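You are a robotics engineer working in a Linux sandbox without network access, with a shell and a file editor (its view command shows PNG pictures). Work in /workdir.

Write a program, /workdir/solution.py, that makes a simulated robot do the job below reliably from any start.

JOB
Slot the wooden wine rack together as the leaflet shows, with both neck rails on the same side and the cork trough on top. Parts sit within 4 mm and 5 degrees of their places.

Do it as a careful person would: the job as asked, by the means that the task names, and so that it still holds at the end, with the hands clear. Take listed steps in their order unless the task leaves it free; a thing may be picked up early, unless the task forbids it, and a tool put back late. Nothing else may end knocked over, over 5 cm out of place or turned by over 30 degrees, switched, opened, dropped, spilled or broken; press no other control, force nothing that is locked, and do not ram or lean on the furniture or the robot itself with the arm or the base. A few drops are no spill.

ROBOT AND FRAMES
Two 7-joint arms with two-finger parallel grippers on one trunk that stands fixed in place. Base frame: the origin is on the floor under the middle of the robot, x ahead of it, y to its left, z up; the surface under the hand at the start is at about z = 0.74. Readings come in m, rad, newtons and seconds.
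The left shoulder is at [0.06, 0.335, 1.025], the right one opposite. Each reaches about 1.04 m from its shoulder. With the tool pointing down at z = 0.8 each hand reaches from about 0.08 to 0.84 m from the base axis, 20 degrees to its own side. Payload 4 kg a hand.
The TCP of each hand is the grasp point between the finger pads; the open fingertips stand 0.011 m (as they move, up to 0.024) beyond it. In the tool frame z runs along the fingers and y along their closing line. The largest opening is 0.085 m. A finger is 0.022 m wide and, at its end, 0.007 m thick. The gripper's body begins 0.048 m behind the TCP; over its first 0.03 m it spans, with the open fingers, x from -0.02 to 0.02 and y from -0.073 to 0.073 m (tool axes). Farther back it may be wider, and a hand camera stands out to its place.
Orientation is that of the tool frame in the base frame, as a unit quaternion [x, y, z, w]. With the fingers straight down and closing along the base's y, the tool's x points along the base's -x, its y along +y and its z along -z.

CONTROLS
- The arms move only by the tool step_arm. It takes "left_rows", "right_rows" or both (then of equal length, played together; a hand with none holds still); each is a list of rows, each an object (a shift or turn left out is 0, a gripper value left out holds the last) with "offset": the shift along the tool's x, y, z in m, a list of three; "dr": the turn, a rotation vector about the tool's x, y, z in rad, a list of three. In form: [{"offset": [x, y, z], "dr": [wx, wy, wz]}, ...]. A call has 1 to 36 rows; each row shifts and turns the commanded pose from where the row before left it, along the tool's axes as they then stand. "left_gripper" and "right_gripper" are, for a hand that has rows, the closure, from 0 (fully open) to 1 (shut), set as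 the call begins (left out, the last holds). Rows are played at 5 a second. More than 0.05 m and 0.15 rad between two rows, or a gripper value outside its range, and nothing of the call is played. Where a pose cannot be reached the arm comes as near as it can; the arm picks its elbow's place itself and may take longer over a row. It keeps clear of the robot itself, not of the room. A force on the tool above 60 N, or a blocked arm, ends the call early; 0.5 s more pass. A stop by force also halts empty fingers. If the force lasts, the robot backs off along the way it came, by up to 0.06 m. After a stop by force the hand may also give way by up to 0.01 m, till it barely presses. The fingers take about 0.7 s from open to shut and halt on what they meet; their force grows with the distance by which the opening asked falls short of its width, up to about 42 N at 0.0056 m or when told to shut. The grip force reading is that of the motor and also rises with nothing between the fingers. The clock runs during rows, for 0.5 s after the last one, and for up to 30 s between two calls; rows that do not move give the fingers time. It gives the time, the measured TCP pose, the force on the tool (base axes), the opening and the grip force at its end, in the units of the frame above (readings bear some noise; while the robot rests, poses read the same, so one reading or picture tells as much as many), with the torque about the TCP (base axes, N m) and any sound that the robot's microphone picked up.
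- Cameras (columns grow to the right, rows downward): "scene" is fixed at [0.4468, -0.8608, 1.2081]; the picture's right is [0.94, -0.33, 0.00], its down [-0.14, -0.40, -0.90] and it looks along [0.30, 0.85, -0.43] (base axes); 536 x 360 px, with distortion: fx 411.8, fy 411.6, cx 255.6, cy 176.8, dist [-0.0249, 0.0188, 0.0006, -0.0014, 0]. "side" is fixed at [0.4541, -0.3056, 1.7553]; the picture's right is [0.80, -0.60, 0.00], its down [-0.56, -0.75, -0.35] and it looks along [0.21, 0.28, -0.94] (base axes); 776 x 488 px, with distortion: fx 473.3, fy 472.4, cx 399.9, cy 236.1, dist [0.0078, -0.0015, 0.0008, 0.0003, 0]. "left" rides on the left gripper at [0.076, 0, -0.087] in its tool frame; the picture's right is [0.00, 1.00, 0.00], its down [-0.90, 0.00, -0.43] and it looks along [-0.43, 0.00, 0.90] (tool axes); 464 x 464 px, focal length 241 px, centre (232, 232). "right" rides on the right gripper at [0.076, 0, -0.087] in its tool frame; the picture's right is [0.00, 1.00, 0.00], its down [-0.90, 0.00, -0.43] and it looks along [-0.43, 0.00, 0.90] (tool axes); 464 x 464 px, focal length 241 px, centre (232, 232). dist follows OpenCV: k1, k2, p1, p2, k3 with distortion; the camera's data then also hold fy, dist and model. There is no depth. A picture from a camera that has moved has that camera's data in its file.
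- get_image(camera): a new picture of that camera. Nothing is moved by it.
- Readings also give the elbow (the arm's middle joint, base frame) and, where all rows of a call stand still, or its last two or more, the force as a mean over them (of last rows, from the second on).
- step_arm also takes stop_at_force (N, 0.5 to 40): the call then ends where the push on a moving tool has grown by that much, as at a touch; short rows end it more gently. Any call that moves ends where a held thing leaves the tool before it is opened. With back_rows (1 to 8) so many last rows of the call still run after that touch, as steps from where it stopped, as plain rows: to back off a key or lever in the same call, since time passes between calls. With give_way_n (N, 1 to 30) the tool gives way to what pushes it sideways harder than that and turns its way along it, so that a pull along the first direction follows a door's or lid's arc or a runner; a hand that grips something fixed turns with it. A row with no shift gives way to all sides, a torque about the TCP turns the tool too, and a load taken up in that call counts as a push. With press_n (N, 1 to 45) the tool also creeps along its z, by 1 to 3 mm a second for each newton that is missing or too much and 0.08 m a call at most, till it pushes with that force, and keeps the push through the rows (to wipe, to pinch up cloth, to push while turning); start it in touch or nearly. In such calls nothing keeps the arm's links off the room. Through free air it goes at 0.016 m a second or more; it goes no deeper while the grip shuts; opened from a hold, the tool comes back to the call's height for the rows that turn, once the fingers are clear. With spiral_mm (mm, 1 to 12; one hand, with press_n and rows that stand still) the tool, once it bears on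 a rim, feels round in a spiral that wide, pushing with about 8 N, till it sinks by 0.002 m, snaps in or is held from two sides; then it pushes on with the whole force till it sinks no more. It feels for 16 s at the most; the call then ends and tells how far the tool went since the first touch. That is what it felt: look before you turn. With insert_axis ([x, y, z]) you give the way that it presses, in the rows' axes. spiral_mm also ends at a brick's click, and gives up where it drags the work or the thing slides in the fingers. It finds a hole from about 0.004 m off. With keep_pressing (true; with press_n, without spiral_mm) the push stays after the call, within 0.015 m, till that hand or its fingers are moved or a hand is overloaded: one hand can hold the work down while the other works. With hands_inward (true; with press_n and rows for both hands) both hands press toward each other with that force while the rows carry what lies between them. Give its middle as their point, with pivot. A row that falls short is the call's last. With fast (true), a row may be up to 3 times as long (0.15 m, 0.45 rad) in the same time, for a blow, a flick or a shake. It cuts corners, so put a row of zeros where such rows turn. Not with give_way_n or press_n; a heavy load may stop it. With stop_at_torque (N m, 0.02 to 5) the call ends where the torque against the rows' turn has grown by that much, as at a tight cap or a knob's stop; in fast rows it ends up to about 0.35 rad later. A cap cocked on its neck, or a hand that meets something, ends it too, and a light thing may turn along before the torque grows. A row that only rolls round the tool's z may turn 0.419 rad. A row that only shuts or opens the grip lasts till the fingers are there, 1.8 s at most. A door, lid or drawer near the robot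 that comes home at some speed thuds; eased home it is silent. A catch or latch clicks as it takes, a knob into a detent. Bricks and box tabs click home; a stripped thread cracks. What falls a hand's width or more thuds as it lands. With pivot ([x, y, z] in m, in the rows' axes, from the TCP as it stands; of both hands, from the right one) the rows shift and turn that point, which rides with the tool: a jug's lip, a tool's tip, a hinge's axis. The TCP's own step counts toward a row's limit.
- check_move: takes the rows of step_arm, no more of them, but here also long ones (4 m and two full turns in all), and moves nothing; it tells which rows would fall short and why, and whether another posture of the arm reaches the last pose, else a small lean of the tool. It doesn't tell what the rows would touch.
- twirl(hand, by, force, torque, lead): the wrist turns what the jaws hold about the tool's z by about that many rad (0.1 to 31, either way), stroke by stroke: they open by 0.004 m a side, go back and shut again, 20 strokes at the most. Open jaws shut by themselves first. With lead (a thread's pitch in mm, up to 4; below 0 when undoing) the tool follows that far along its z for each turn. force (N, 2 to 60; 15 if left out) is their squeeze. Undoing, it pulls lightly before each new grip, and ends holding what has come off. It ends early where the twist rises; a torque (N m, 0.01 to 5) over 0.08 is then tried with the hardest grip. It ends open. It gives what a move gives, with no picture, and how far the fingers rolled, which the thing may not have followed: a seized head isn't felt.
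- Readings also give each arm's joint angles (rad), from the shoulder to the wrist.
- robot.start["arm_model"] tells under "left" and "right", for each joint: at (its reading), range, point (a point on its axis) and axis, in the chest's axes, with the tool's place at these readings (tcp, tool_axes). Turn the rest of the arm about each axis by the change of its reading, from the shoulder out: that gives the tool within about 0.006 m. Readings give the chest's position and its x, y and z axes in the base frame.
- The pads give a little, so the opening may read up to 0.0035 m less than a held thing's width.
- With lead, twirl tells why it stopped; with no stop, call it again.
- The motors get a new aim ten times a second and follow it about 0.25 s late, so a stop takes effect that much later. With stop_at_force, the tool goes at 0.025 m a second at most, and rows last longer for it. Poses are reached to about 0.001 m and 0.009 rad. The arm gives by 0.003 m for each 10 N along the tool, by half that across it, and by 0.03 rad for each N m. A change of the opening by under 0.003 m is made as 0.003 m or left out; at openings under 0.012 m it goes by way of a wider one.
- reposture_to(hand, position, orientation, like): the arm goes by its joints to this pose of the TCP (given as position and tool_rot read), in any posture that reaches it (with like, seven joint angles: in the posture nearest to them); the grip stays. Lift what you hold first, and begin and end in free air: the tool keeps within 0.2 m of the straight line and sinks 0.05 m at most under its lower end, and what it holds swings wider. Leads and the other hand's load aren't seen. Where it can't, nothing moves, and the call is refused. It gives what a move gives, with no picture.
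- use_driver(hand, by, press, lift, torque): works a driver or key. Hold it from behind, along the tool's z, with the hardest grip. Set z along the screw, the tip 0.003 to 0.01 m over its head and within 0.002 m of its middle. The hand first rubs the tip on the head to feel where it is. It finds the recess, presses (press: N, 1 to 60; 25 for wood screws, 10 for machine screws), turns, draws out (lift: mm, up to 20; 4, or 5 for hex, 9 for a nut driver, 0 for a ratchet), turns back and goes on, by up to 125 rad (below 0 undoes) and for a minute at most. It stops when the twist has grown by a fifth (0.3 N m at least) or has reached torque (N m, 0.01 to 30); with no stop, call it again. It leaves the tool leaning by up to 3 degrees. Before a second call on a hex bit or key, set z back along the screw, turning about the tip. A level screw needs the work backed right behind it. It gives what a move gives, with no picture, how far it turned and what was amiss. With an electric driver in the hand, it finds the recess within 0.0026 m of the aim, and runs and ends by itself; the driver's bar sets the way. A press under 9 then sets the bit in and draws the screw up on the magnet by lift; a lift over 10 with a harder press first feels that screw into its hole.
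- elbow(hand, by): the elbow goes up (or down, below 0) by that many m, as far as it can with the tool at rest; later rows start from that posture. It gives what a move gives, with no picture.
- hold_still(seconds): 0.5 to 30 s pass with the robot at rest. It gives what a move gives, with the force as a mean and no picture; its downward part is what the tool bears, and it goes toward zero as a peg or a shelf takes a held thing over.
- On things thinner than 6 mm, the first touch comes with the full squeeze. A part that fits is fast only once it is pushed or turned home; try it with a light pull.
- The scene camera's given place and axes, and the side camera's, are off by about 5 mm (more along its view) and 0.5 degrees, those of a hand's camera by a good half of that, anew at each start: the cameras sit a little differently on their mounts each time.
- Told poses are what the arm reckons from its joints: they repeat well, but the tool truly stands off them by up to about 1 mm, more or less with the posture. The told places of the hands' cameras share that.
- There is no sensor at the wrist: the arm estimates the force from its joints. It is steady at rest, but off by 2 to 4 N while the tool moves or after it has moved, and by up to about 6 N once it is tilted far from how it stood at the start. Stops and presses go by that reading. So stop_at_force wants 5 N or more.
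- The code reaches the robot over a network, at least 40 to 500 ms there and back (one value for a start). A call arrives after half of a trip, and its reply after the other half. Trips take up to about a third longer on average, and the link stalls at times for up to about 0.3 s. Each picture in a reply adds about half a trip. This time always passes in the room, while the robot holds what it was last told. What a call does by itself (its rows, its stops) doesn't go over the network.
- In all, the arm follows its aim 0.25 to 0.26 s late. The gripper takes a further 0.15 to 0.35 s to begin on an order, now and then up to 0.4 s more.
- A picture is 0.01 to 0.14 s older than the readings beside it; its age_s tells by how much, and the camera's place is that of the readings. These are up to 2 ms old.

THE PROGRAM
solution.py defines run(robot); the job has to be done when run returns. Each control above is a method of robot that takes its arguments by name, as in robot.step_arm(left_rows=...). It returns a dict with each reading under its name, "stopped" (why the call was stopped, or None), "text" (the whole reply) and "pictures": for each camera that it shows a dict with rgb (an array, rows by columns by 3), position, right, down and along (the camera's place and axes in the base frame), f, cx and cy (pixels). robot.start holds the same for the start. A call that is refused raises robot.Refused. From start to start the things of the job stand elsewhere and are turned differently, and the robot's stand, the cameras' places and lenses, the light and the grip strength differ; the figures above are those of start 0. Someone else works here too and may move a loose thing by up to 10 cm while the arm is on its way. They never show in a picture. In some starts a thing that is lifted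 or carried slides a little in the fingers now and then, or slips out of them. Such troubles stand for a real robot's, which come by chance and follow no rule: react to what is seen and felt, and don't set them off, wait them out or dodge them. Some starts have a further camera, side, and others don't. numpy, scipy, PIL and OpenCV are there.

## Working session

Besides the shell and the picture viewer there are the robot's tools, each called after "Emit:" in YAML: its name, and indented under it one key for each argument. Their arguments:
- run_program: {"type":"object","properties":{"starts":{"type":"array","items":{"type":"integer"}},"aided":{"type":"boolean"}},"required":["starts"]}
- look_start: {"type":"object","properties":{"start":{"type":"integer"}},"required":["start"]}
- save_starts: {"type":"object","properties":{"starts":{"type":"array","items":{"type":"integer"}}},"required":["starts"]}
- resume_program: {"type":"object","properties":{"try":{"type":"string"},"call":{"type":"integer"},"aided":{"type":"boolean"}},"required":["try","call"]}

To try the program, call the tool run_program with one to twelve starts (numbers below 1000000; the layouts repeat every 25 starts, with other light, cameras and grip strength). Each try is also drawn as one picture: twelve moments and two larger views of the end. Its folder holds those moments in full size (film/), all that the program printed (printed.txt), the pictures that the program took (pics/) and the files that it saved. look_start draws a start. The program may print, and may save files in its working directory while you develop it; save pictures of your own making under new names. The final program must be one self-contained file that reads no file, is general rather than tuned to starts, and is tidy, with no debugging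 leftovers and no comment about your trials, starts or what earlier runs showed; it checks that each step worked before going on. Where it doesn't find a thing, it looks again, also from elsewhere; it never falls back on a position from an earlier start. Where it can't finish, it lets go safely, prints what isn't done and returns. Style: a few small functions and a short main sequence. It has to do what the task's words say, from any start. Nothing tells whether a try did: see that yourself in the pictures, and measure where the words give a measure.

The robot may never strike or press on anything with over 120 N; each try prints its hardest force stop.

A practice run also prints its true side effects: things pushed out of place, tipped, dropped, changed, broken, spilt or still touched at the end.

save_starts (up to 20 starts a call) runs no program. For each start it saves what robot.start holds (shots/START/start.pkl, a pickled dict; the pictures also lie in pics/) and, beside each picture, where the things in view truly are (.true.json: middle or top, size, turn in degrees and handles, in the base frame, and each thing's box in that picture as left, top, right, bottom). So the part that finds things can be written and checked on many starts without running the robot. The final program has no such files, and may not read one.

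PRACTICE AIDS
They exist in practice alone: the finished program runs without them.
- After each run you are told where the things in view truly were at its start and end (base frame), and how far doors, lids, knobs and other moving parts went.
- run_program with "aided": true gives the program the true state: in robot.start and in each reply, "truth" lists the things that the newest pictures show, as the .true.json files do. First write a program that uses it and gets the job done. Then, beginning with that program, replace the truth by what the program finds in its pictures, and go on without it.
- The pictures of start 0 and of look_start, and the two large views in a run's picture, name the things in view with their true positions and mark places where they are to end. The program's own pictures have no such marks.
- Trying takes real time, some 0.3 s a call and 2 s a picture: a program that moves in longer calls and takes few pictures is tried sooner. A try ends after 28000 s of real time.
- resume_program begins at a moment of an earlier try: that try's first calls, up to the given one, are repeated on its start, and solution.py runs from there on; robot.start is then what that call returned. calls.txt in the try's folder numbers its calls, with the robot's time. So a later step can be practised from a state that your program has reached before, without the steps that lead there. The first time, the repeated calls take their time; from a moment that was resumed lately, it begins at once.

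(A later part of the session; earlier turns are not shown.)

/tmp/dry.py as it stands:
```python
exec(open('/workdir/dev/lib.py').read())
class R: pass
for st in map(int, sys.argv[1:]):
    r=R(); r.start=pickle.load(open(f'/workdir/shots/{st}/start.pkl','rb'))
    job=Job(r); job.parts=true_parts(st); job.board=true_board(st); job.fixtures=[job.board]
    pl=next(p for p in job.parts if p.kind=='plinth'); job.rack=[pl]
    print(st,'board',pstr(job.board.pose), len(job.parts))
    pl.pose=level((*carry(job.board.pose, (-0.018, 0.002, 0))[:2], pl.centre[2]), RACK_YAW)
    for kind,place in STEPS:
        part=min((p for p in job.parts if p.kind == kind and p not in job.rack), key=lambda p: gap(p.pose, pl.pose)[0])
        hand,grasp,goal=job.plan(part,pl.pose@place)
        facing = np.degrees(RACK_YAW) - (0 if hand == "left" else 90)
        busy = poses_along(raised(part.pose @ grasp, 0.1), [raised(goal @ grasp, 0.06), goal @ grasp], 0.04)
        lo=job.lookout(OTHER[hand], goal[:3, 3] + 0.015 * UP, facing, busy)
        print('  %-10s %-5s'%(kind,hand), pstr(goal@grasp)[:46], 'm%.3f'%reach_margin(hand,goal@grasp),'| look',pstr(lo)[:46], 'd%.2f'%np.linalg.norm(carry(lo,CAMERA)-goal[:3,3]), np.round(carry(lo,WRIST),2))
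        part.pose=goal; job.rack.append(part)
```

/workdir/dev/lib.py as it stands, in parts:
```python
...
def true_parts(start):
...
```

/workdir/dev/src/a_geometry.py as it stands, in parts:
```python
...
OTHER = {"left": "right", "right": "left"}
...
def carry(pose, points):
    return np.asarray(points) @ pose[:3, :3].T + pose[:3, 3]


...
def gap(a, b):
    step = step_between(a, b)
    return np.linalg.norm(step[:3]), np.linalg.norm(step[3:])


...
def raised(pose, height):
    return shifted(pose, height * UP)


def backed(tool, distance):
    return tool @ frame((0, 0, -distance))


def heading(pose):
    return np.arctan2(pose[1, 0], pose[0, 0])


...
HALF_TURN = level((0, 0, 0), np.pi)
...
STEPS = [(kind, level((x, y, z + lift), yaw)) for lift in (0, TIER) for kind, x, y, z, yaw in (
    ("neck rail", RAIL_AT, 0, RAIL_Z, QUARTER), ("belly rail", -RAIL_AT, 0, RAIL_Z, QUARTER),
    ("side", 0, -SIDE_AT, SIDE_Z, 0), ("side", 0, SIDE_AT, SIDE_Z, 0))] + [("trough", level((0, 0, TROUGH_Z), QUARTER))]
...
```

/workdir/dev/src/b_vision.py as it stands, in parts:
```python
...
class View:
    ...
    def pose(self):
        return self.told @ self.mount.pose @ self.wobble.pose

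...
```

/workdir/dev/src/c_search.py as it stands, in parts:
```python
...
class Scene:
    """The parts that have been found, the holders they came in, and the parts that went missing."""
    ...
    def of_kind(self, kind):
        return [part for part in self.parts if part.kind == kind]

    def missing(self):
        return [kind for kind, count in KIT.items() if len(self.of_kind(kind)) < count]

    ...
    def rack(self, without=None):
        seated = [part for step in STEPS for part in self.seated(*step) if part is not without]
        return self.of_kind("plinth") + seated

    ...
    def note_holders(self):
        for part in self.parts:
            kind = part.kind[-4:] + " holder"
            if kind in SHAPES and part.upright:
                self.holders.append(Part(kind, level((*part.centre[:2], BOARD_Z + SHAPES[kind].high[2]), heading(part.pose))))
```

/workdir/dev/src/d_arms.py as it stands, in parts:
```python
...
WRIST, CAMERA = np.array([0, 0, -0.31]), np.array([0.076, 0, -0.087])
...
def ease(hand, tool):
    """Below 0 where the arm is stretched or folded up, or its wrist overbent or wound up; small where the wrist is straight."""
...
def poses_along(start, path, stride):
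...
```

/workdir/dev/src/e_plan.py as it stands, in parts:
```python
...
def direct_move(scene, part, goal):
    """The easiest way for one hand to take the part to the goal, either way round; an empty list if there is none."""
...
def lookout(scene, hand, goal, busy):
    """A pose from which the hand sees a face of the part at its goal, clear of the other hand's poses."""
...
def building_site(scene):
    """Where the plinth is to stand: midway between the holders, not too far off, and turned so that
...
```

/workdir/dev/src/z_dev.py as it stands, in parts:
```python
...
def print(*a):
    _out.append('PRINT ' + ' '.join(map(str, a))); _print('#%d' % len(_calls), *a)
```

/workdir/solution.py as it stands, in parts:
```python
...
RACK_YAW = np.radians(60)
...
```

```bash
cd /workdir; cat dev/src/e_plan.py dev/src/f_task.py dev/src/z_dev.py
```

```text
# ------------------------------------------------------------------ planning

Grasp = namedtuple("Grasp", "pose width opening cost")
Move = namedtuple("Move", "hand part grasp goal")
RACK_YAW = np.radians(60)
GRIP_DEPTH = {"plinth": 0.023, "neck rail": 0.044, "belly rail": 0.044, "side": 0.048, "trough": 0.021}


def grasps(kind, roll, places, tilts, depths):
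    """Grasps, in the part's frame, from the side that is on top when it is rolled by so many quarter turns."""
    shape, turn = SHAPES[kind], frame(turn=(-roll * QUARTER, 0, 0))
    _, half, top = np.abs(carry(turn, shape.high))
    width = THICK if kind == "plinth" else 2 * half
    points, found = hand_points(width + 0.012), []
    for (x, y), yaw, tilt, depth in itertools.product(places, (0, 180), tilts, depths):
        corner = tool_pose((x, y, top - depth), yaw, tilt)
        pose = turn @ corner @ frame((FINGER / 2, 0, -fingertip(width)))
        if width < 0.07 and shape.distance(carry(pose, points[points[:, 2] < -0.04])).min() > 0.001:
            found.append(Grasp(pose, width, width + 0.012, 0.0003 * abs(tilt - 30) + max(depths) - depth + 0.1 * abs(x)))
    return found


def top_grasps(kind):
    """The grasps for putting a part in: by its faces from above, over its middle; the plinth by a bar."""
    places = [(0, -SIDE_AT), (0, SIDE_AT)] if kind == "plinth" else [(0, 0)]
    return grasps(kind, 0, places, range(10, 51, 5), GRIP_DEPTH[kind] - np.arange(0, 0.017, 0.004))


def end_grasps(kind):
    """Grasps by the faces near an end, which leave the middle free for the other hand."""
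    depth = min(GRIP_DEPTH[kind], 0.035)
    return [grasp for roll in (0, 2) for grasp in grasps(kind, roll, [(-0.08, 0), (0.08, 0)], (0, 20, 40, 60), [depth])]


def pinches(kind):
    """Grasps for a part that lies flat: across its width, or by a top corner with one finger in a notch."""
    found = [grasp for roll in (-1, 1) for grasp in grasps(kind, roll, [(-0.08, 0), (0, 0), (0.08, 0)], (0, 15, 30), (0.017, 0.0105))]
    end, _, top = SHAPES[kind].high
    wall, depth = (TROUGH_NOTCH / 2, TROUGH_DEPTH) if kind == "side" else (SIDE_AT + SLOT / 2, SLOT_DEPTH)
    for way, face, tilt, under in itertools.product((-1, 1), (-1, 1), (30, 60, 90), (0.010, 0.0045) * (kind != "trough")):
        rise = min((THICK / 2 + under) * np.tan(np.radians(tilt)), FINGER * np.sin(np.radians(tilt)))
        corner = tool_pose((way * (end + wall) / 2, -face * under, top - depth + 0.0015 + rise), -90 * face, tilt)
        pose = corner @ frame((-FINGER / 2, 0, -fingertip(end - wall)))
        found += [Grasp(tool, end - wall, end - wall + 0.0055, 0.07 - 0.0002 * tilt - under) for tool in (pose, pose @ HALF_TURN)]
    return found


def room(scene, hand, tools, opening, part=None, floor=BOARD_Z):
    """How freely the hand and its forearm stand at these poses. They are to stay over the work:
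    the leaflet stands right behind it, and to its left there may be a wall or a door."""
    points = swept(hand_points(opening), tools)
    forearm = np.linspace(carry(tools[0], WRIST), elbow_up(hand, tools[0])[0], 8)
    limits = np.max([holder.centre[:2] for holder in scene.holders], axis=0) + (0.17, 0.20)
    return min(clearance(points, scene.around(part), floor), clearance(forearm, scene.around(part)) - 0.06,
               *(limits - points[:, :2].max(0)))


def holds(scene, part, poses, choices):
    """The ways in which a hand can hold the part in one of these poses, with how easy they are, best first."""
    far_hand = None if part is scene.plinth else HANDS[int(part.centre[1] > scene.plinth.centre[1])]
    floor, found = min(BOARD_Z, part.points[:, 2].min()), []
    for hand, grasp, pose in itertools.product(HANDS, choices, poses):
        tool = pose @ grasp.pose
        comfort = min(ease(hand, tool), ease(hand, raised(tool, 0.045)), 0.04)
        space = comfort > 0 and room(scene, hand, [backed(tool, back) for back in (0, 0.02, 0.05)], grasp.opening, part, floor)
        if space > 0.001:
            score = comfort + 4 * min(space, 0.004) - grasp.cost - 0.05 * (hand == far_hand)
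            found.append((score, Move(hand, part, grasp, pose)))
    return sorted(found, key=lambda hold: -hold[0])


def direct_move(scene, part, goal):
    """The easiest way for one hand to take the part to the goal, either way round; an empty list if there is none."""
    choices = top_grasps(part.kind)
    starts = {(move.hand, id(move.grasp)): score for score, move in holds(scene, part, [part.pose], choices)}
    moves = [(min(score, starts[move.hand, id(move.grasp)]), move) for score, move in holds(scene, part, [goal, goal @ HALF_TURN], choices)
             if (move.hand, id(move.grasp)) in starts and gap(part.pose, move.goal)[1] < 2]
    return [max(moves, key=lambda move: move[0])[1]] if moves else []


def side_by_side(a, b):
    """Whether two hands can come to, hold and leave the same part with these grasps."""
    return all(clearance(swept(hand_points(one.opening + 0.02), [backed(one.pose, back) for back in (0, 0.04, 0.08)]),
                         [hand_at(other.pose, other.opening)], -1) > 0.015 for one, other in ((a, b), (b, a)))


def meeting(scene, giver, start, taker):
    """A pose in free air beside the rack where the part can pass from one hand to the other; None if none is found."""
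    def ease_along(hand, first, last):
        return min(ease(hand, between(first, last, share)) for share in (1, 0.8, 0.6, 0.4))

    part, options = giver.part, []
    side = np.sign(part.centre[1] - scene.plinth.centre[1])
    for _ in range(1500):
        tool = frame(turn=(*RANDOM.uniform(-1.2, 1.2, 2), 0)) @ tool_pose((0, 0, 0), RANDOM.uniform(-130, 130), 0)
        pose = tool @ inverse(giver.grasp.pose)
        pose[:3, 3] = scene.plinth.centre + RANDOM.uniform((-0.06, 0.1, 0.15), (0.02, 0.25, 0.4)) * (1, side, 1)
        give, take = pose @ giver.grasp.pose, pose @ taker.grasp.pose
        if ease(taker.hand, take) > 0.01:
            score = min(ease_along(giver.hand, start @ giver.grasp.pose, give), ease_along(giver.hand, REST[giver.hand], backed(give, 0.07)),
                        ease_along(taker.hand, REST[taker.hand], backed(take, 0.1)), ease(taker.hand, take),
                        1 if taker.goal is None else ease_along(taker.hand, taker.goal @ taker.grasp.pose, take))
            options += [(min(score, 0.04) - 0.005 * gap(start, pose)[1] - 0.05 * pose[2, 3], pose, give, take)] * bool(score > 0.01)
    for _, pose, give, take in sorted(options, key=lambda option: -option[0])[:30]:
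        if (min(room(scene, move.hand, [tool, backed(tool, 0.1)], FULL_OPENING, part) for move, tool in ((giver, give), (taker, take))) > 0.02
                and clearance(carry(pose, part.shape.points), scene.around(part)) > 0.04
                and min(hands_apart(give, REST[taker.hand]), hands_apart(take, REST[giver.hand])) > 0.02):
            return pose


def relay(scene, part, goal):
    """Moves that take a fallen part from hand to hand until it is held as for putting it in; an empty list if none are found."""
    middles = end_grasps(part.kind)
    starts = holds(scene, part, [part.pose], top_grasps(part.kind)[::5] + middles + pinches(part.kind))
    ends = holds(scene, part, [goal, goal @ HALF_TURN], top_grasps(part.kind))
    for tries in range(300 * bool(starts and ends)):
        first, last = (options[RANDOM.integers(min(len(options), 2 + tries // 8))][1] for options in (starts, ends))
        middle = Move(OTHER[first.hand], part, middles[RANDOM.integers(len(middles))], None)
        chain, moves, pose = [first] + [middle] * (first.hand == last.hand) + [last], [], part.pose
        if all(side_by_side(giver.grasp, taker.grasp) for giver, taker in zip(chain, chain[1:])):
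            for giver, taker in zip(chain, chain[1:]):
                pose = meeting(scene, giver, pose, taker)
                if pose is None:
                    break
                moves.append(giver._replace(goal=pose))
            else:
                return moves + [last]
    return []


def free_spots(scene, part):
    """Places beside the holders where the part can be stood up, with room for the fingers."""
    others = [other for other in scene.parts if other is not part]
    spots = [holder.pose @ frame((0, y, part.shape.high[2] - holder.shape.high[2]))
             for holder in scene.holders if holder.kind[:4] == part.kind[-4:] for y in (-0.024, 0.024)]
    return [spot for spot in spots if clearance(carry(spot, part.shape.points), others, 0) > 0.021]


def lookout(scene, hand, goal, busy):
    """A pose from which the hand sees a face of the part at its goal, clear of the other hand's poses."""
    normal = goal[:2, 1] * np.sign(goal[:2, 1] @ (goal[:2, 3] - SHOULDERS[hand][:2]))
    facing = np.degrees(np.arctan2(normal[1], normal[0]))
    options = itertools.product(range(-80, 81, 10), (44, 38, 32, 26), (0.28, 0.32, 0.36, 0.42, 0.5))
    for turn, tilt, distance in sorted(options, key=lambda o: -np.cos(np.radians(o[0])) * o[1] / o[2]):
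        tool = looking_at(goal[:3, 3] + 0.015 * UP, facing + turn, tilt, distance)
        if (ease(hand, tool) > 0.015 and all(hands_apart(tool, other) > 0.04 for other in busy)
                and room(scene, hand, [tool], FULL_OPENING) > 0.03):
            return tool
    return REST[hand]


def building_site(scene):
    """Where the plinth is to stand: midway between the holders, not too far off, and turned so that
    its rails point to the left arm and its sides to the right one."""
    plinth = scene.plinth
    nearest = [min((holder.centre for holder in scene.holders if holder.kind == kind), key=lambda at: abs(at[1] - plinth.centre[1]))
               for kind in ("rail holder", "side holder")]
    x, y, _ = np.mean(nearest, axis=0)
    return level((x - np.clip(x - 0.68, 0.004, 0.03), y, plinth.centre[2]), RACK_YAW)


# ------------------------------------------------------------------ the job

IN_HAND = [0.005, 0.001, 0.005, 0.01, 0.1, 0.01]
VIEWPOINTS = {
    "left": [((0.60, 0.15, 1.10), 0, 25), ((0.69, 0.08, 0.96), -30, 38), ((0.65, 0.22, 0.96), 35, 18), ((0.60, 0.24, 0.98), -10, 32)],
    "right": [((0.60, -0.30, 1.10), 0, 25), ((0.66, -0.36, 0.98), -45, 25), ((0.66, -0.26, 0.98), 60, 45), ((0.62, -0.22, 0.98), 10, 33)],
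}


class Setback(Exception):
    """A step that didn't work out."""


class Job:
    def __init__(self, robot):
        self.arms, self.scene = Arms(robot), Scene()
        self.move, self.origin, self.held = None, None, None

    # -------- moving and looking

    def travel(self, hand, goal, opening=None, load=None):
        """Up, across and down to the goal, high enough for the hand and its load to clear everything."""
        arms = self.arms
        start, points = arms.aims[hand], hand_points(max(opening or 0, arms.opening(hand)))
        if load:
            points = np.vstack([points, carry(self.held, load.shape.points[::3])])
        for height in min(start[2, 3], goal[2, 3]) + np.arange(0, 0.5, 0.015):
            over = [raised(pose, max(0, height - pose[2, 3])) for pose in (start, goal)]
            across = poses_along(over[0], over[1:], 0.02)
            if clearance(swept(points, across) - 0.012 * UP, self.scene.around(load)) > 0.008:
                break
        count = int(gap(*over)[1] / 0.55) + 1
        legs = [[between(*over, (i + 1) / count)] for i in range(count)]
        legs[-1] += [goal] * bool(gap(over[1], goal)[0] > 0.001)
        legs[0] = over[:1] * bool(gap(over[0], start)[0] > 0.001) + legs[0]
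        for leg in legs:
            if not arms.move(hand, leg, 0.03 if load else 0.04):
                raise Setback(f"the {hand} hand didn't get there ({arms.reading['stopped'] or 'out of reach'})")
            arms.tuck_elbow(hand)
        if opening and abs(arms.opening(hand) - opening) > 0.003:
            arms.grip(hand, opening)

    def survey(self):
        """Looks over the table with both hands, from other places each time, till the parts are found."""
        scene = self.scene
        for _ in range(3):
            views, clear = [], max([0] + [part.points[:, 2].max() for part in scene.parts]) + 0.09
            for hand in HANDS:
                for position, yaw, tilt in VIEWPOINTS[hand]:
                    position = np.maximum(position + RANDOM.uniform(-0.015, 0.015, 3), (-1, -1, clear))
                    self.travel(hand, tool_pose(position, yaw + RANDOM.uniform(-6, 6), tilt), FULL_OPENING)
                    views.append(self.arms.look(hand))
                self.travel(hand, REST[hand])
            scene.update(views, list(self.arms.mounts.values()))
            LOG("survey", scene.parts, views, scene.around(), missing=scene.missing())
            if set(scene.missing()) <= {"trough"}:
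                break
        if not scene.of_kind("plinth") or len(scene.parts) < 6:
            raise Setback("the parts aren't found")
        if not scene.holders:
            scene.note_holders()

    def confirm(self, views, part, freedom):
        """Fits the part to new pictures, and tells whether they show it about where it was thought to be."""
        start, others, results = part.pose, self.scene.around(part), []
        for reaches in (3, 2.5), (10, 7, 4, 2.5):
            part.pose = start
            fit(views, [([part], freedom)], others, reaches)
            results.append((agreement(views, part, others)[0], part.pose))
            LOG("confirm", [part], views, others)
            if results[-1][0] > 0.8:
                break
        share, part.pose = max(results, key=lambda result: result[0])
        return share > 0.6

    def measure(self):
        """Fits the held part and the rack to both cameras' pictures, for the part may have slid."""
        arms, scene, (hand, part, _, _) = self.arms, self.scene, self.move
        if not self.holding(self.move):
            raise Setback(f"the {part.kind} slipped out")
        views, rack, others = [arms.look(hand), arms.look(OTHER[hand])], scene.rack(part), scene.around(part)
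        part.pose = arms.pose(hand) @ self.held
        fit(views, [([part], IN_HAND), (rack, RESTING)], others, (10, 6, 4, 2.5), [views[1].wobble])
        if agreement(views, part, others)[0] < 0.65:
            guesses = jiggled(np.tile(arms.pose(hand) @ self.held, (50000, 1, 1)), spread(0.012, 0.25))
            found = [part] + candidates(views, others, part.kind, guesses, ANY_WAY)
            part.pose = max(found, key=lambda other: evidence(views, Part(part.kind, other.pose), others)).pose
        LOG("measure", [part] + rack, views, others, held=step_between(self.held, inverse(arms.pose(hand)) @ part.pose))
        if agreement(views, part, others)[0] < 0.55:
            raise Setback(f"the {part.kind} isn't seen in the hand")
        self.held = inverse(arms.pose(hand)) @ part.pose

    # -------- handling

    def holding(self, move):
        return abs(self.arms.opening(move.hand) - move.grasp.width) < 0.0045

    def close_on(self, move):
        """Goes gently to the grasp and shuts the fingers; tells whether they hold the part."""
        arms, tool = self.arms, move.part.pose @ move.grasp.pose
        arms.move(move.hand, [backed(tool, 0.045)], 0.02)
        arms.move(move.hand, [tool], 0.005, force=10)
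        if gap(arms.pose(move.hand), tool)[0] < 0.004:
            arms.grip(move.hand, 0)
        return self.holding(move)

    def pick(self, move):
        arms, (hand, part, grasp, _), other = self.arms, move, OTHER[move.hand]
        above = backed(part.pose @ grasp.pose, 0.07)
        if min(hands_apart(arms.aims[other], pose) for pose in poses_along(arms.aims[hand], [above], 0.04)) < 0.02:
            self.travel(other, REST[other])
        self.travel(hand, above, grasp.opening)
        if not self.confirm([arms.look(hand)], part, spread(0.003, 0.01)):
            self.scene.lose(part)
            raise Setback(f"the {part.kind} isn't where it was")
        taken = self.close_on(move)
        self.move, self.origin, self.held = move, part.pose, inverse(arms.pose(hand)) @ part.pose
        if not taken:
            raise Setback(f"the fingers didn't get hold of the {part.kind}")

    def hand_over(self, taker):
        """Brings the held part to its goal in free air, where the other hand takes it."""
        arms, giver = self.arms, self.move
        self.travel(taker.hand, REST[taker.hand])
        self.travel(giver.hand, giver.goal @ inverse(self.held), load=giver.part)
        giver.part.pose = giver.goal
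        self.travel(taker.hand, backed(giver.goal @ taker.grasp.pose, 0.1), min(taker.grasp.opening + 0.02, FULL_OPENING))
        for _ in range(2):
            self.measure()
            self.bring(giver.goal, [0], 0.01)
        giver.part.pose = arms.pose(giver.hand) @ self.held
        if not self.close_on(taker):
            self.open_and_leave(taker)
            raise Setback(f"the {taker.hand} hand didn't take the {taker.part.kind} over")
        self.release()
        self.move, self.held = taker, inverse(arms.pose(taker.hand)) @ taker.part.pose
        self.travel(giver.hand, REST[giver.hand])

    def bring(self, goal, heights, stride, force=None):
        """Moves the held part through these heights over its goal."""
        self.arms.move(self.move.hand, [raised(goal, height) @ inverse(self.held) for height in heights], stride, force=force)

    def open_and_leave(self, move):
        self.arms.grip(move.hand, move.grasp.opening)
        self.arms.move(move.hand, [backed(self.arms.aims[move.hand], 0.07)], 0.02)

    def release(self):
        move, self.move = self.move, None
        move.part.pose = self.arms.pose(move.hand) @ self.held
        self.open_and_leave(move)

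    def set_plinth(self):
        """Slides the plinth to its site and turns it there, unless parts already sit on it."""
        arms, plinth = self.arms, self.scene.plinth
        if np.cos(heading(plinth.pose) - RACK_YAW) < 0:
            plinth.pose = plinth.pose @ HALF_TURN
        target = building_site(self.scene)
        if len(self.scene.rack()) > 1 or alike(plinth.pose, target, 0.008, 0.08):
            return
        move = next(iter(direct_move(self.scene, plinth, target)), None)
        if not move:
            raise Setback("the plinth is out of reach")
        self.pick(move)
        slide = [plinth.pose, shifted(plinth.pose, target[:3, 3] - plinth.centre), move.goal]
        arms.move(move.hand, [raised(pose @ inverse(self.held), 0.004) for pose in poses_along(slide[0], slide, 0.03)[1:]], 0.012)
        self.bring(move.goal, [0], 0.002)
        self.release()
        arms.move(move.hand, [raised(arms.aims[move.hand], 0.05)])
        plinth.pose = target
        if not self.confirm([arms.look(move.hand)], plinth, RESTING):
            self.scene.lose(plinth)
            raise Setback("the plinth isn't where it was put")

    def insert(self):
        """Takes the held part to the rack, watched by the other hand, lowers it into its notches and checks that it sits there."""
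        arms, scene, (hand, part, grasp, goal) = self.arms, self.scene, self.move
        plinth, engaged = scene.plinth, TROUGH_DEPTH if part.kind == "trough" else 2 * SLOT_DEPTH
        place = inverse(plinth.pose) @ goal
        busy = poses_along(raised(arms.aims[hand], 0.07), [raised(goal @ grasp.pose, 0.06), goal @ grasp.pose], 0.04)
        self.travel(OTHER[hand], lookout(scene, OTHER[hand], goal, busy), FULL_OPENING)
        self.travel(hand, raised(goal, engaged + 0.022) @ inverse(self.held), load=part)
        self.measure()
        for _ in range(4):
            self.bring(plinth.pose @ place, [engaged + 0.018, engaged + 0.004], 0.005)
            self.measure()
            LOG("above", off=step_between(plinth.pose @ place, part.pose))
            self.bring(plinth.pose @ place, [engaged + 0.001, -0.0005], 0.002, force=12)
            self.measure()
            LOG("down", off=step_between(plinth.pose @ place, part.pose))
            if alike(plinth.pose @ place, part.pose, 0.0025, 0.04):
                break
            arms.move(hand, [raised(arms.aims[hand], engaged + 0.015)], 0.01)
        else:
            raise Setback(f"the {part.kind} doesn't go in")
        rack = scene.rack(part)
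        self.release()
        views = [arms.look(hand), arms.look(OTHER[hand])]
        fit(views, [([part], spread(0.003, 0.03)), (rack, RESTING)], scene.around(), (4, 3, 2.5), [views[1].wobble])
        LOG("seated", [part] + rack, views, scene.around(), off=step_between(plinth.pose @ place, part.pose))
        if part not in scene.rack() or agreement(views, part, scene.around())[0] < 0.55:
            raise Setback(f"the {part.kind} doesn't sit in its place")

    def add(self, kind, place):
        """Puts a part of this kind in its place: by one hand if one can be had so, else from hand to hand."""
        scene, goal = self.scene, self.scene.plinth.pose @ place
        spares = sorted((part for part in scene.of_kind(kind) if part not in scene.rack()), key=lambda part: gap(part.pose, goal)[0])
        moves = next(filter(None, (plan(scene, part, goal) for plan in (direct_move, relay) for part in spares)), None)
        if not moves:
            raise Setback(f"no {kind} is in sight and in reach")
        LOG("plan", moves=[(move.hand, np.round(step_between(np.eye(4), move.grasp.pose), 3).tolist()) for move in moves])
        self.pick(moves[0])
        for move in moves[1:]:
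            self.hand_over(move)
        self.insert()

    def let_go(self):
        """Sets down whatever is held, and takes both hands away."""
        arms = self.arms
        if self.move:
            hand, part, _, _ = self.move
            if self.holding(self.move):
                spots = [spot @ turn for spot in free_spots(self.scene, part) or [self.origin] for turn in (np.eye(4), HALF_TURN)]
                spot = max(spots, key=lambda spot: ease(hand, spot @ inverse(self.held)))
                with suppress(Setback):
                    self.travel(hand, raised(spot, 0.03) @ inverse(self.held), load=part)
                lowest = carry(arms.pose(hand) @ self.held, part.shape.points)[:, 2].min()
                arms.move(hand, [raised(arms.aims[hand], TABLE_Z - lowest)], 0.004, force=8)
            self.release()
            self.scene.lose(part)
        for hand in HANDS:
            if self.scene.parts:
                with suppress(Setback):
                    self.travel(hand, REST[hand])
            arms.unwind(hand)


def run(robot):
    job = Job(robot)
    for _ in range(10):
        try:
            job.let_go()
            job.survey()
            job.set_plinth()
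            for kind, place in STEPS:
                if not job.scene.seated(kind, place):
                    job.add(kind, place)
            break
        except (Setback, robot.Refused) as setback:
            print("Setback:", setback)
    with suppress(robot.Refused):
        job.let_go()
    left = [kind for kind, place in STEPS if not job.scene.seated(kind, place)]
    print("Not in place: " + ", ".join(left) if left else "The rack is together.")


# ---- dev only
import pickle, time, traceback
_calls, _out = [], []
def _p(T):
    e = Rotation.from_matrix(T[:3, :3]).as_euler('ZYX', degrees=True)
    return '[%.1f %.1f %.1f|%.1f %.1f %.1f]' % (*(T[:3, 3]*1e3), *e)
def LOG(tag, parts=(), views=(), others=(), **kw):
    s = '#%d %s' % (len(_calls), tag)
    for p in parts[:10 if tag == 'survey' else 2]:
        s += ' %s %s' % (p.kind, _p(p.pose))
        if len(views): s += ' ' + '/'.join('%.2f(%d)' % agreement(v, p, others) for v in ([[v] for v in views] if len(views) < 3 else [views]))
    for k, v in kw.items():
        s += ' %s=%s' % (k, np.round(v*1e3, 1).tolist() if isinstance(v, np.ndarray) else v)
    _out.append(s)
class _Spy:
    def __init__(self, robot): self._r = robot; self.start = robot.start; self.Refused = robot.Refused
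    def __getattr__(self, name):
        def call(**kw):
            try: r = getattr(self._r, name)(**kw)
            except self._r.Refused as e:
                _calls.append((name, kw, {'refused': str(e)})); _out.append('REFUSED %s %s' % (name, e)); raise
            _calls.append((name, kw, {k: ({c: {a: b for a, b in p.items() if a != 'rgb'} for c, p in v.items()} if k == 'pictures' else v) for k, v in r.items()}))
            if 'left_position' in r:
                h = 'left' if 'left_rows' in kw or kw.get('hand') == 'left' else 'right'
                T = frame(r[h+'_position'], Rotation.from_quat(r[h+'_tool_rot']).as_rotvec())
                extra = [l for l in r['text'].split('\n') if not l.startswith(('time', 'left_', 'right_', 'chest', 'left joints', 'right joints'))]
                _out.append('  %d t%.0f %s %s n%d %s F%s o%.1f g%.0f e%s %s' % (len(_calls), r['time'], name[:4], h[0], len(kw.get(h+'_rows', [])), _p(T), r[h+'_wrist_force'], r[h+'_opening']*1e3, r[h+'_finger_force'], np.round(r[h+'_elbow'], 2).tolist(), 'j'+str(np.round(r[h+'_joint angles'][4:], 1).tolist())+' '.join(extra)[:200]))
            return r
        return call
_run = run
def run(robot):
    t = time.time()
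    try: _run(_Spy(robot))
    except Exception: _out.append(traceback.format_exc()); print(traceback.format_exc()[-600:])
    if type(robot).__name__ != 'Replay':
        open('log.txt', 'w').write('\n'.join(_out)+'\n')
        pickle.dump(({k: v for k, v in robot.start.items() if k != 'pictures'}, _calls), open('calls.pkl', 'wb'))
    print('real', round(time.time()-t), 'cpu', round(time.process_time()))
_print = print
def print(*a):
    _out.append('PRINT ' + ' '.join(map(str, a))); _print('#%d' % len(_calls), *a)
```

```bash
cd /workdir; cat dev/dry.py dev/state.py dev/lib.py dev/build.py dev/exp.py; cat /tmp/e4.py; cat dev/replay.py
```

```text
exec(open('/workdir/dev/lib.py').read())
def scene_of(st):
    sc=Scene(); sc.parts=true_parts(st); sc.note_holders(); pl=sc.plinth
    return sc, building_site(sc)
def tl(T): return '%3.0f/%2.0f'%(np.degrees(heading(T)),np.degrees(np.arccos(-T[2,2])))
if __name__=='__main__':
  for st in map(int, sys.argv[1:]):
    sc,target=scene_of(st); pl=sc.plinth; t=time.time()
    if len(sc.parts)<10: print(st,'incomplete',sc.missing()); continue
    m=plan(sc,pl,[target],face_grasps(pl)); s='%2d %s pl:%s'%(st,np.round(target[:2,3],2),m and m.hand[0]+tl(pl.pose@m.grasp.pose)); pl.pose=target
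    for kind,place in STEPS:
        part=min((p for p in sc.of_kind(kind) if p not in sc.rack()), key=lambda p: gap(p.pose, pl.pose)[0])
        m=plan(sc,part,[pl.pose@place],face_grasps(part))
        if not m: s+=' | %s NONE'%kind; part.pose=pl.pose@place; continue
        g=m.grasp.pose; above=backed(part.pose@g,0.07)
        lo=lookout(sc,OTHER[m.hand],m.goal,poses_along(above,[raised(m.goal@g,0.06),m.goal@g],0.04))
        s+=' |%s%2.0f d%2.0f e%2.0f,%2.0f L%s %.2f'%(m.hand[0],np.degrees(np.arccos(-g[2,2])),(part.shape.high[2]-g[2,3])*1e3,ease(m.hand,part.pose@g)*1e3,ease(m.hand,raised(m.goal@g,0.05))*1e3,tl(lo),np.linalg.norm(carry(lo,CAMERA)-m.goal[:3,3]))
        part.pose=m.goal
    print(s,'%.0fs'%(time.time()-t),flush=True)
# rebuild a Scene from a run's log: holders from the first survey, parts from survey number n
exec(open('/workdir/dev/lib.py').read())
import re
def parts_of(line):
    out=[]
    for k,a,b in re.findall(r'(plinth|side|neck rail|belly rail|trough) \[([^|]*)\|([^\]]*)\]',line):
        T=frame(np.array(a.split(),float)/1e3); T[:3,:3]=Rotation.from_euler('ZYX',np.array(b.split(),float),degrees=True).as_matrix(); out.append(Part(k,T))
    return out
def state(name,n):
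    L=[l for l in open(f'/workdir/runs/{name}/log.txt') if re.match(r'#\d+ survey',l)]
    sc=Scene(); sc.parts=parts_of(L[0]); sc.note_holders(); sc.parts=parts_of(L[n]); return sc
def tl(T): return '%4.0f/%2.0f'%(np.degrees(heading(T)),np.degrees(np.arccos(-T[2,2])))
import glob, pickle, json, time, os, sys
for _f in sorted(glob.glob('/workdir/dev/src/[a-y]_*.py')):
    exec(compile(open(_f).read(), _f, 'exec'))
np.set_printoptions(precision=2, suppress=True, linewidth=170)
def tool_of(r, h):
    T = frame(r[h+'_position']); T[:3, :3] = Rotation.from_quat(r[h+'_tool_rot']).as_matrix(); return T
def load_views(path):
    L = pickle.load(open(path, 'rb'))
    mounts = {h: Unknown(np.eye(4), spread(0.003, 0.006)) for h in HANDS}
    views = []
    for h, r, s in L:
        hands = [hand_at(tool_of(s, k), s[k+'_opening'], k != h) for k in HANDS]
        v = View(r['pictures'][h], mounts[h], hands); v.rgb = r['pictures'][h]['rgb']; v.hand = h; views.append(v)
    return views, mounts
def true_parts(start):
    th = {}
    for f in glob.glob(f'/workdir/shots/{start%25}/pics/*.true.json'):
        for t in json.load(open(f))['things']: th[(t['name'], tuple(t['centre']))] = t
    out = []
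    for t in sorted(th.values(), key=lambda t: t['centre'][1]):
        k = {'rack plinth': 'plinth', 'rack side': 'side', 'cork trough': 'trough'}.get(t['name'], t['name'])
        if k in SHAPES: out.append(Part(k, level(t['centre'], np.radians(t['yaw']+(90 if k == 'plinth' else 0)))))
    return out
def draw(v, parts, s=2, hide=None):
    rgb = np.clip(np.sqrt(v.image)-40, 0, 255)
    im = cv2.resize((255*(rgb[:, :, ::-1]/255)**0.8).astype('u1'), None, fx=s, fy=s, interpolation=cv2.INTER_CUBIC)
    for p in parts:
        _, px, n = v.edges_of(p, list({*parts, *(hide or [])}))
        if not len(px): continue
        o, st = v.steps_near(px, n, 2.5); ok = ((np.abs(o) < 1) & (st > np.maximum(.05, .4*st[:, :1]))).any(1)
        for q, k in zip(px, ok):
            cv2.circle(im, tuple(np.round(((q+0.5)*s-0.5)*16).astype(int).tolist()), 14, (0, 255, 0) if k else (0, 0, 255), -1, cv2.LINE_AA, 4)
    return im
def sheet(ims, cols, path='/tmp/a.png'):
    ims = list(ims)
    while len(ims) % cols: ims.append(ims[0]*0)
    cv2.imwrite(path, np.vstack([np.hstack(ims[i:i+cols]) for i in range(0, len(ims), cols)]))
def pstr(T):
    e = Rotation.from_matrix(T[:3, :3]).as_euler('ZYX', degrees=True)
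    return '[%.1f %.1f %.1f | yaw %.2f pitch %.2f roll %.2f]' % (*(T[:3, 3]*1e3), *e)
def load_run(name):
    """start dict and calls of a run, with the pictures' rgb put back"""
    d = (glob.glob(f'/workdir/runs/{name}') or sorted(glob.glob(f'/workdir/runs/{name}*')))[0]
    start, calls = pickle.load(open(d+'/calls.pkl', 'rb'))
    files = [f for f in sorted(glob.glob(d+'/pics/*.png')) if not os.path.basename(f).startswith('000_')]
    shots = [(c, p) for n, kw, r in calls for c, p in r.get('pictures', {}).items()]
    files = files[len(files)-len(shots):]
    for f, (c, p) in zip(files, shots):
        assert f.endswith(c+'.png'), (f, c)
        p['rgb'] = cv2.imread(f)[:, :, ::-1].copy(); p['file'] = f
    return start, calls
def run_views(name):
    start, calls = load_run(name); s = start; out = {}
    mounts = {h: Unknown(np.eye(4), spread(0.003, 0.006)) for h in HANDS}
    for i, (n, kw, r) in enumerate(calls):
        if 'left_position' in r: s = r
        for h, p in r.get('pictures', {}).items():
            if h in HANDS:
                v = View(p, mounts[h], [hand_at(tool_of(s, k), s[k+'_opening'], k != h) for k in HANDS])
                v.rgb, v.hand, v.reading = p['rgb'], h, s; out[i+1] = v
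    return out, mounts
def true_board(start):
    r = min([p for p in true_parts(start) if p.kind == 'neck rail'], key=lambda p: p.centre[1])
    return Part('board', level((*carry(r.pose, (0.01, -0.175, 0))[:2], 0.7445), heading(r.pose)))
    for f in glob.glob(f'/workdir/shots/{start%25}/pics/*.true.json'):
        for t in json.load(open(f))['things']:
            if t['name'] == 'blue work board': return Part('board', level((*t['centre'][:2], 0.7445), np.radians(t['yaw']+90)))
def surveyed(st):
    views,mounts=load_views(glob.glob(f'/workdir/runs/00[45]_start{st}/log.pkl')[0]); parts=true_parts(st)
    fit(views,[([p],ANY_WAY if p.kind=='trough' else [0.003, 0.003, 0.001, 0.003, 0.003, 0.02]) for p in parts],reaches=(8,6,4,2.5),cameras=[v.wobble for v in views]+list(mounts.values()))
    return views,mounts,parts
def crop(v, parts, at, half=70, s=4, hide=None):
    c=np.clip(v.project(np.array([at]))[0],half,464-half).astype(int)
    return draw(v,parts,s,hide)[(c[1]-half)*s:(c[1]+half)*s,(c[0]-half)*s:(c[0]+half)*s]
import glob, sys, re
dev = len(sys.argv) > 1
s = ''.join(open(f).read() for f in sorted(glob.glob('/workdir/dev/src/[a-y]_*.py')))
if dev: s += open('/workdir/dev/src/z_dev.py').read()
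else: s = re.sub(r'(?m)^ *LOG\(.*\n', '', s)
open('/workdir/solution.py', 'w').write(s); compile(s, 'solution.py', 'exec'); print(len(s.split('\n')), 'lines')
# usage: exp.py snippet.py  -> solution.py = sources + snippet (defines run) + dev wrapper
import sys,glob
src=''.join(open(f).read() for f in sorted(glob.glob('/workdir/dev/src/[a-y]_*.py')))
open('/workdir/solution.py','w').write(src+'\n\n'+open(sys.argv[1]).read()+open('/workdir/dev/src/z_dev.py').read())
exec(open('/workdir/dev/state.py').read())
sc=state('011_start7',3)
def show(moves,part):
    pose=part.pose
    for m in moves:
        print('    ',m.hand,'w%.0f'%(m.grasp.width*1e3),'at x%.0f'%(m.grasp.pose[0,3]*1e3),tl(pose@m.grasp.pose),'->',tl(m.goal@m.grasp.pose),np.round(m.goal[:3,3],2),'wrist',np.round(carry(m.goal@m.grasp.pose,WRIST),2)); pose=m.goal
for part in sc.parts:
    if part.upright: continue
    for rep in range(3):
        t=time.time(); goal=sc.plinth.pose@STEPS[4 if part.kind=='neck rail' else 5][1]
        moves=relay(sc,part,goal); print(part.kind,len(moves),'%.0fs'%(time.time()-t)); show(moves,part)
exec(open('/workdir/dev/lib.py').read())
class Stop(BaseException): pass
class Replay:
    class Refused(Exception): pass
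    def __init__(self, name):
        self.start, self.calls = load_run(name); self.i = 0
    def __getattr__(self, name):
        def call(**kw):
            if self.i >= len(self.calls): raise Stop('end')
            n, k, r = self.calls[self.i]; self.i += 1
            if n != name or (n == 'get_image' and k != kw): raise Stop(f'diverged at {self.i}: {name} vs {n}')
            if 'refused' in r: raise self.Refused(r['refused'])
            return r
        return call
def replay(name, hook=None, current=False, until=10**9):
    d = (glob.glob(f'/workdir/runs/{name}') or sorted(glob.glob(f'/workdir/runs/{name}*')))[0]
    src = ''.join(open(f).read() for f in sorted(glob.glob('/workdir/dev/src/*.py'))) if current else open(d+'/solution.py').read()
    G = {}; exec(compile(src, 'sol', 'exec'), G); log = G['LOG']
    def LOG(tag, parts=(), views=(), others=(), **kw):
        log(tag, parts, views, others, **kw)
        if hook: hook(tag, len(G['_calls']), parts, views, others)
        if len(G['_calls']) >= until: raise Stop('until')
    G['LOG'] = LOG
    J = G['Job']; init = J.__init__
    def keep(self, *a): G['job'] = self; init(self, *a)
    J.__init__ = keep
    try: G['run'](Replay(name))
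    except Stop as e: print('stop:', e)
    return G
```

View /workdir/start0/pics/000_scene.png

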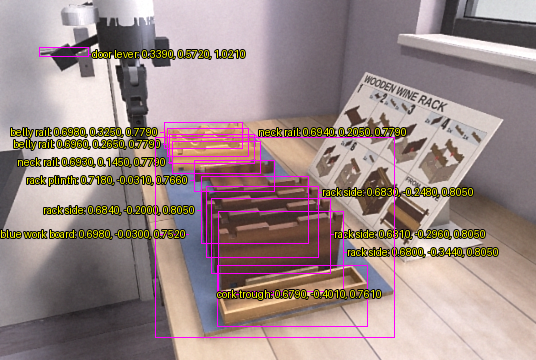

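```bash
cd /workdir; cat > dev/dry.py <<'EOF'
exec(open('/workdir/dev/lib.py').read())
def scene_of(st):
    sc=Scene(); sc.parts=true_parts(st); sc.note_holders(); pl=sc.plinth
    return sc, building_site(sc)
def tl(T): return '%3.0f/%2.0f'%(np.degrees(heading(T)),np.degrees(np.arccos(-T[2,2])))
if __name__=='__main__':
  for st in map(int, sys.argv[1:]):
    sc,target=scene_of(st); pl=sc.plinth; t=time.time()
    if len(sc.parts)<10: print(st,'incomplete',sc.missing()); continue
    if np.cos(heading(pl.pose) - RACK_YAW) < 0: pl.pose = pl.pose @ HALF_TURN
    m=direct_move(sc,pl,target); m=m[0] if m else None
    s='%2d %s pl:%s'%(st,np.round(target[:2,3],2),m and m.hand[0]+tl(pl.pose@m.grasp.pose)); pl.pose=target
    for kind,place in STEPS:
        part=min((p for p in sc.of_kind(kind) if p not in sc.rack()), key=lambda p: gap(p.pose, pl.pose)[0])
        m=direct_move(sc,part,pl.pose@place)
        if not m: s+=' | %s NONE'%kind; part.pose=pl.pose@place; continue
        m=m[0]
        g=m.grasp.pose; above=backed(part.pose@g,0.07)
        lo=lookout(sc,OTHER[m.hand],m.goal,poses_along(raised(part.pose@g,0.07),[raised(m.goal@g,0.06),m.goal@g],0.04))
        s+=' |%s%2.0f x%2.0f d%2.0f e%2.0f,%2.0f L%.2f'%(m.hand[0],np.degrees(np.arccos(-g[2,2])),g[0,3]*1e3,(part.shape.high[2]-g[2,3])*1e3,ease(m.hand,part.pose@g)*1e3,ease(m.hand,raised(m.goal@g,0.05))*1e3,np.linalg.norm(carry(lo,CAMERA)-m.goal[:3,3]))
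        part.pose=m.goal
    print(s,'%.0fs'%(time.time()-t),flush=True)
EOF
python3 dev/dry.py 0 1 2 3 4 5 > /tmp/d1.txt & python3 dev/dry.py 6 7 8 9 10 11 > /tmp/d2.txt; wait; cat /tmp/d1.txt /tmp/d2.txt
```

```text
 0 [ 0.68 -0.03] pl:l -2/20 |l20 x 2 d17 e39,61 L0.29 |l15 x 4 d17 e47,65 L0.33 |r25 x-0 d13 e32,38 L0.29 |r20 x 2 d13 e42,67 L0.29 |l20 x 2 d17 e36,60 L0.29 |l20 x 2 d17 e33,59 L0.29 |r30 x-3 d13 e17,14 L0.29 |r20 x 2 d21 e39,66 L0.29 |r30 x-1 d-3 e 9,17 L0.33 14s
 1 [ 0.7 -0. ] pl:l  1/25 |l20 x 2 d17 e44,62 L0.29 |l15 x 4 d17 e52,65 L0.33 |r30 x-3 d 9 e28,38 L0.29 |r20 x 2 d13 e51,71 L0.29 |l20 x 2 d17 e40,53 L0.29 |l20 x 2 d17 e37,60 L0.29 |r35 x-5 d10 e14,15 L0.29 |r20 x 2 d21 e48,61 L0.29 |r35 x 3 d-3 e 7, 7 L0.51 13s
 2 [0.67 0.01] pl:l -3/20 |l15 x 4 d17 e49,70 L0.29 |l15 x 4 d17 e46,69 L0.33 |r25 x-0 d13 e33,34 L0.29 |r20 x 2 d13 e41,69 L0.29 |l15 x 4 d17 e47,50 L0.29 |l15 x 4 d17 e47,57 L0.29 |r30 x-3 d13 e16,11 L0.29 |r15 x 4 d21 e49,45 L0.29 |r35 x-3 d-3 e 1,11 L0.51 14s
 3 [ 0.68 -0.03] pl:l  2/20 |l15 x 4 d17 e50,68 L0.29 |l15 x 4 d17 e43,67 L0.33 |r25 x-0 d13 e31,42 L0.29 |r20 x 2 d13 e42,66 L0.29 |l15 x 4 d17 e46,34 L0.29 |l15 x 4 d17 e42,32 L0.29 |r30 x-3 d 9 e18,15 L0.29 |r20 x 2 d21 e40,66 L0.29 |r30 x-1 d-3 e10,20 L0.33 14s
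 4 [ 0.7 -0.1] pl:r -3/20 |l25 x-0 d17 e41,57 L0.29 |l25 x-0 d17 e33,60 L0.29 |r25 x-0 d13 e35,32 L0.29 |r20 x 2 d13 e46,66 L0.29 |l25 x-0 d17 e36,44 L0.29 |l25 x-0 d17 e31,29 L0.29 |r30 x-3 d13 e21, 6 L0.29 |r20 x 2 d21 e45,66 L0.29 |r25 x 1 d-3 e24,23 L0.29 13s
 5 [ 0.68 -0.07] pl:l -1/25 |l20 x 2 d17 e42,65 L0.29 |l15 x 4 d17 e48,36 L0.33 |r20 x 2 d17 e41,28 L0.29 |r20 x 2 d13 e41,64 L0.29 |l20 x 2 d17 e38,43 L0.29 |l20 x 2 d17 e32,32 L0.29 |r30 x-3 d 9 e17,18 L0.29 |r20 x 2 d21 e39,68 L0.29 |r25 x 1 d-3 e19,24 L0.29 15s
 6 [0.69 0.  ] pl:l-15/25 |l20 x 2 d17 e43,61 L0.29 |l20 x 2 d17 e39,59 L0.33 |r25 x-0 d17 e39,21 L0.29 |r20 x 2 d13 e50,70 L0.29 |l20 x 2 d17 e40,60 L0.29 |l20 x 2 d17 e39,67 L0.29 |r35 x-5 d10 e13,18 L0.29 |r20 x 2 d21 e45,61 L0.29 |r35 x-3 d-3 e 5, 5 L0.51 13s
 7 [ 0.67 -0.14] pl:r  0/15 |l20 x 2 d17 e49,47 L0.29 |l25 x-0 d17 e25,49 L0.29 |r20 x 2 d13 e40,41 L0.29 |r20 x 2 d13 e40,62 L0.29 |l25 x-0 d17 e30,44 L0.29 |l25 x-0 d17 e21,18 L0.29 |r25 x-0 d17 e28,13 L0.29 |r20 x 2 d21 e41,70 L0.29 |r20 x 3 d-3 e34,37 L0.29 13s
 8 [0.68 0.02] pl:l  1/20 |l15 x 4 d17 e49,71 L0.29 |l15 x 4 d17 e44,69 L0.33 |r25 x-0 d13 e35,28 L0.29 |r20 x 2 d13 e45,70 L0.29 |l15 x 4 d17 e46,46 L0.29 |l15 x 4 d17 e44,54 L0.29 |r30 x-3 d13 e19, 5 L0.29 |r20 x 2 d21 e41,62 L0.29 |r35 x-3 d-3 e 8, 5 L0.51 13s
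 9 [ 0.67 -0.1 ] pl:r  1/20 |l20 x 2 d17 e43,65 L0.29 |l20 x 2 d17 e33,56 L0.29 |r20 x 2 d13 e40,39 L0.29 |r10 x 7 d18 e65,78 L0.29 |l20 x 2 d17 e37,40 L0.29 |l20 x 2 d17 e31,24 L0.29 |r25 x-0 d17 e26,13 L0.29 |r20 x 2 d21 e39,70 L0.29 |r20 x 3 d-3 e31,24 L0.29 14s
10 [ 0.68 -0.15] pl:r  0/15 |l20 x 2 d17 e50,42 L0.29 |l25 x-0 d17 e26,42 L0.29 |r20 x 2 d13 e40,39 L0.29 |r20 x 2 d13 e40,62 L0.29 |l25 x-0 d17 e31,39 L0.29 |l30 x-3 d17 e13,40 L0.29 |r25 x-0 d17 e28,12 L0.29 |r20 x 2 d21 e42,70 L0.29 |r20 x 3 d-3 e35,38 L0.29 13s
11 [ 0.67 -0.07] pl:l -2/25 |l20 x 2 d17 e41,63 L0.29 |l15 x 4 d17 e47,42 L0.33 |r20 x 2 d17 e40,35 L0.29 |r10 x 7 d18 e64,76 L0.29 |l20 x 2 d17 e37,49 L0.29 |l20 x 2 d17 e33,37 L0.29 |r25 x-0 d17 e25, 9 L0.29 |r15 x 4 d21 e50,57 L0.29 |r25 x 1 d-3 e29,29 L0.29 16s
```

```bash
cd /workdir; python3 dev/dry.py 12 13 14 15 16 17 18 > /tmp/d1.txt & python3 dev/dry.py 19 20 21 22 23 24 > /tmp/d2.txt; wait; cat /tmp/d1.txt /tmp/d2.txt | awk -F'|' '{print $1,"|",$8,"|",$10}'; grep -c NONE /tmp/d1.txt /tmp/d2.txt; python3 dev/build.py dev
```

```text
12 [ 0.68 -0.01] pl:l  0/20  | r30 x-3 d13 e18,11 L0.29  | r30 x 1 d-3 e13, 6 L0.43 15s
13 [ 0.7  -0.07] pl:l-84/30  | r35 x-5 d10 e13,22 L0.29  | r30 x 1 d-3 e25,24 L0.33 13s
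14 [ 0.7  -0.03] pl:l 13/30  | r35 x-5 d10 e13,15 L0.29  | r35 x 3 d-3 e 8,17 L0.42 13s
15 [ 0.67 -0.03] pl:l -8/30  | r30 x-3 d 9 e16,20 L0.29  | r25 x 1 d-3 e15,10 L0.29 15s
16 [ 0.67 -0.  ] pl:l-10/25  | r30 x-3 d 9 e16,18 L0.29  | r30 x-1 d-3 e 6,12 L0.40 15s
17 [0.7  0.01] pl:l-81/30  | r35 x-5 d10 e14, 6 L0.29  | r40 x 5 d-2 e 1, 6 L0.39 13s
18 [ 0.68 -0.08] pl:l  0/25  | r30 x-3 d 9 e18,19 L0.29  | r25 x 1 d-3 e20,26 L0.29 15s
19 [ 0.68 -0.07] pl:l-95/30  | r30 x-3 d 9 e16,22 L0.29  | r25 x-1 d-3 e15,24 L0.29 15s
20 [ 0.66 -0.04] pl:l -4/25  | r25 x-0 d17 e24,12 L0.29  | r25 x 1 d-3 e14,20 L0.29 15s
21 [ 0.7 -0.1] pl:r  2/20  | r35 x-5 d10 e15,21 L0.29  | r25 x 1 d-3 e31,21 L0.29 12s
22 [ 0.7  -0.08] pl:l -1/25  | r30 x-3 d13 e22, 6 L0.29  | r25 x 1 d-3 e24,14 L0.29 13s
23 [0.68 0.03] pl:l 18/25  | r30 x-3 d13 e19, 4 L0.29  | r35 x-3 d-3 e 3,-1 L0.37 14s
24 [ 0.7  -0.02] pl:l -3/25  | r35 x-5 d10 e12,15 L0.29  | r30 x 1 d-3 e11, 1 L0.42 14s
/tmp/d1.txt:0
/tmp/d2.txt:0
1191 lines
```

Emit:
run_program:
  starts: [7]

```text
start 7: the program ran to its end; ended at 696 s after 384 calls; force stops 0; side effects: none; picture: runs/012_start7/film.png
truly, at the start (base frame, m): rack plinth middle [0.708, -0.145, 0.766], turned -90.0 degrees; neck rail middle [0.678, 0.03, 0.779], turned 0.0 degrees; belly rail middle [0.678, 0.15, 0.779], turned 0.0 degrees; rack side middle [0.679, -0.315, 0.805], turned 0.0 degrees; rack side middle [0.679, -0.363, 0.805], turned 0.0 degrees; neck rail middle [0.678, 0.09, 0.779], turned 0.0 degrees; belly rail middle [0.678, 0.21, 0.779], turned 0.0 degrees; rack side middle [0.679, -0.411, 0.805], turned 0.0 degrees; rack side middle [0.679, -0.459, 0.805], turned 0.0 degrees; cork trough middle [0.679, -0.516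, 0.761], turned 0.0 degrees; blue work board middle [0.688, -0.145, 0.752], turned -90.0 degrees; door lever middle [0.339, 0.522, 1.021], turned to -0.0 degrees (shut 0.0, open 40.0)
truly, at the end (base frame, m): rack plinth middle [0.674, -0.143, 0.766], turned -30.0 degrees; neck rail middle [0.717, -0.069, 0.789], turned -30.0 degrees; belly rail middle [0.632, -0.217, 0.789], turned -30.0 degrees; rack side middle [0.761, -0.193, 0.851], turned 60.0 degrees; rack side middle [0.588, -0.093, 0.851], turned 60.0 degrees; neck rail middle [0.717, -0.069, 0.913], turned -30.0 degrees; belly rail middle [0.633, -0.216, 0.913], turned -30.0 degrees; rack side middle [0.762, -0.192, 0.975], turned 60.0 degrees; rack side middle [0.589, -0.092, 0.975], turned 60.0 degrees; cork trough middle [0.675, -0.142, 1.035], turned -30.0 degrees; door lever middle [0.339, 0.522, 1.021], turned to -0.0 degrees (shut 0.0, open 40.0)
truly, parts that move: door lever turns from 0 (shut) to 40 (open) degrees: -0 at the start, -0 to -0 on the way, -0 at the end
#118 Setback: the right hand didn't get there (stopped in row 4 (right hand): the held thing left the tool; the commanded pose is now the measured one)
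#263 Setback: no trough is in sight and in reach
#294 Setback: no trough is in sight and in reach
#325 Setback: no trough is in sight and in reach
#384 The rack is together.
#384 real 669 cpu 135
```

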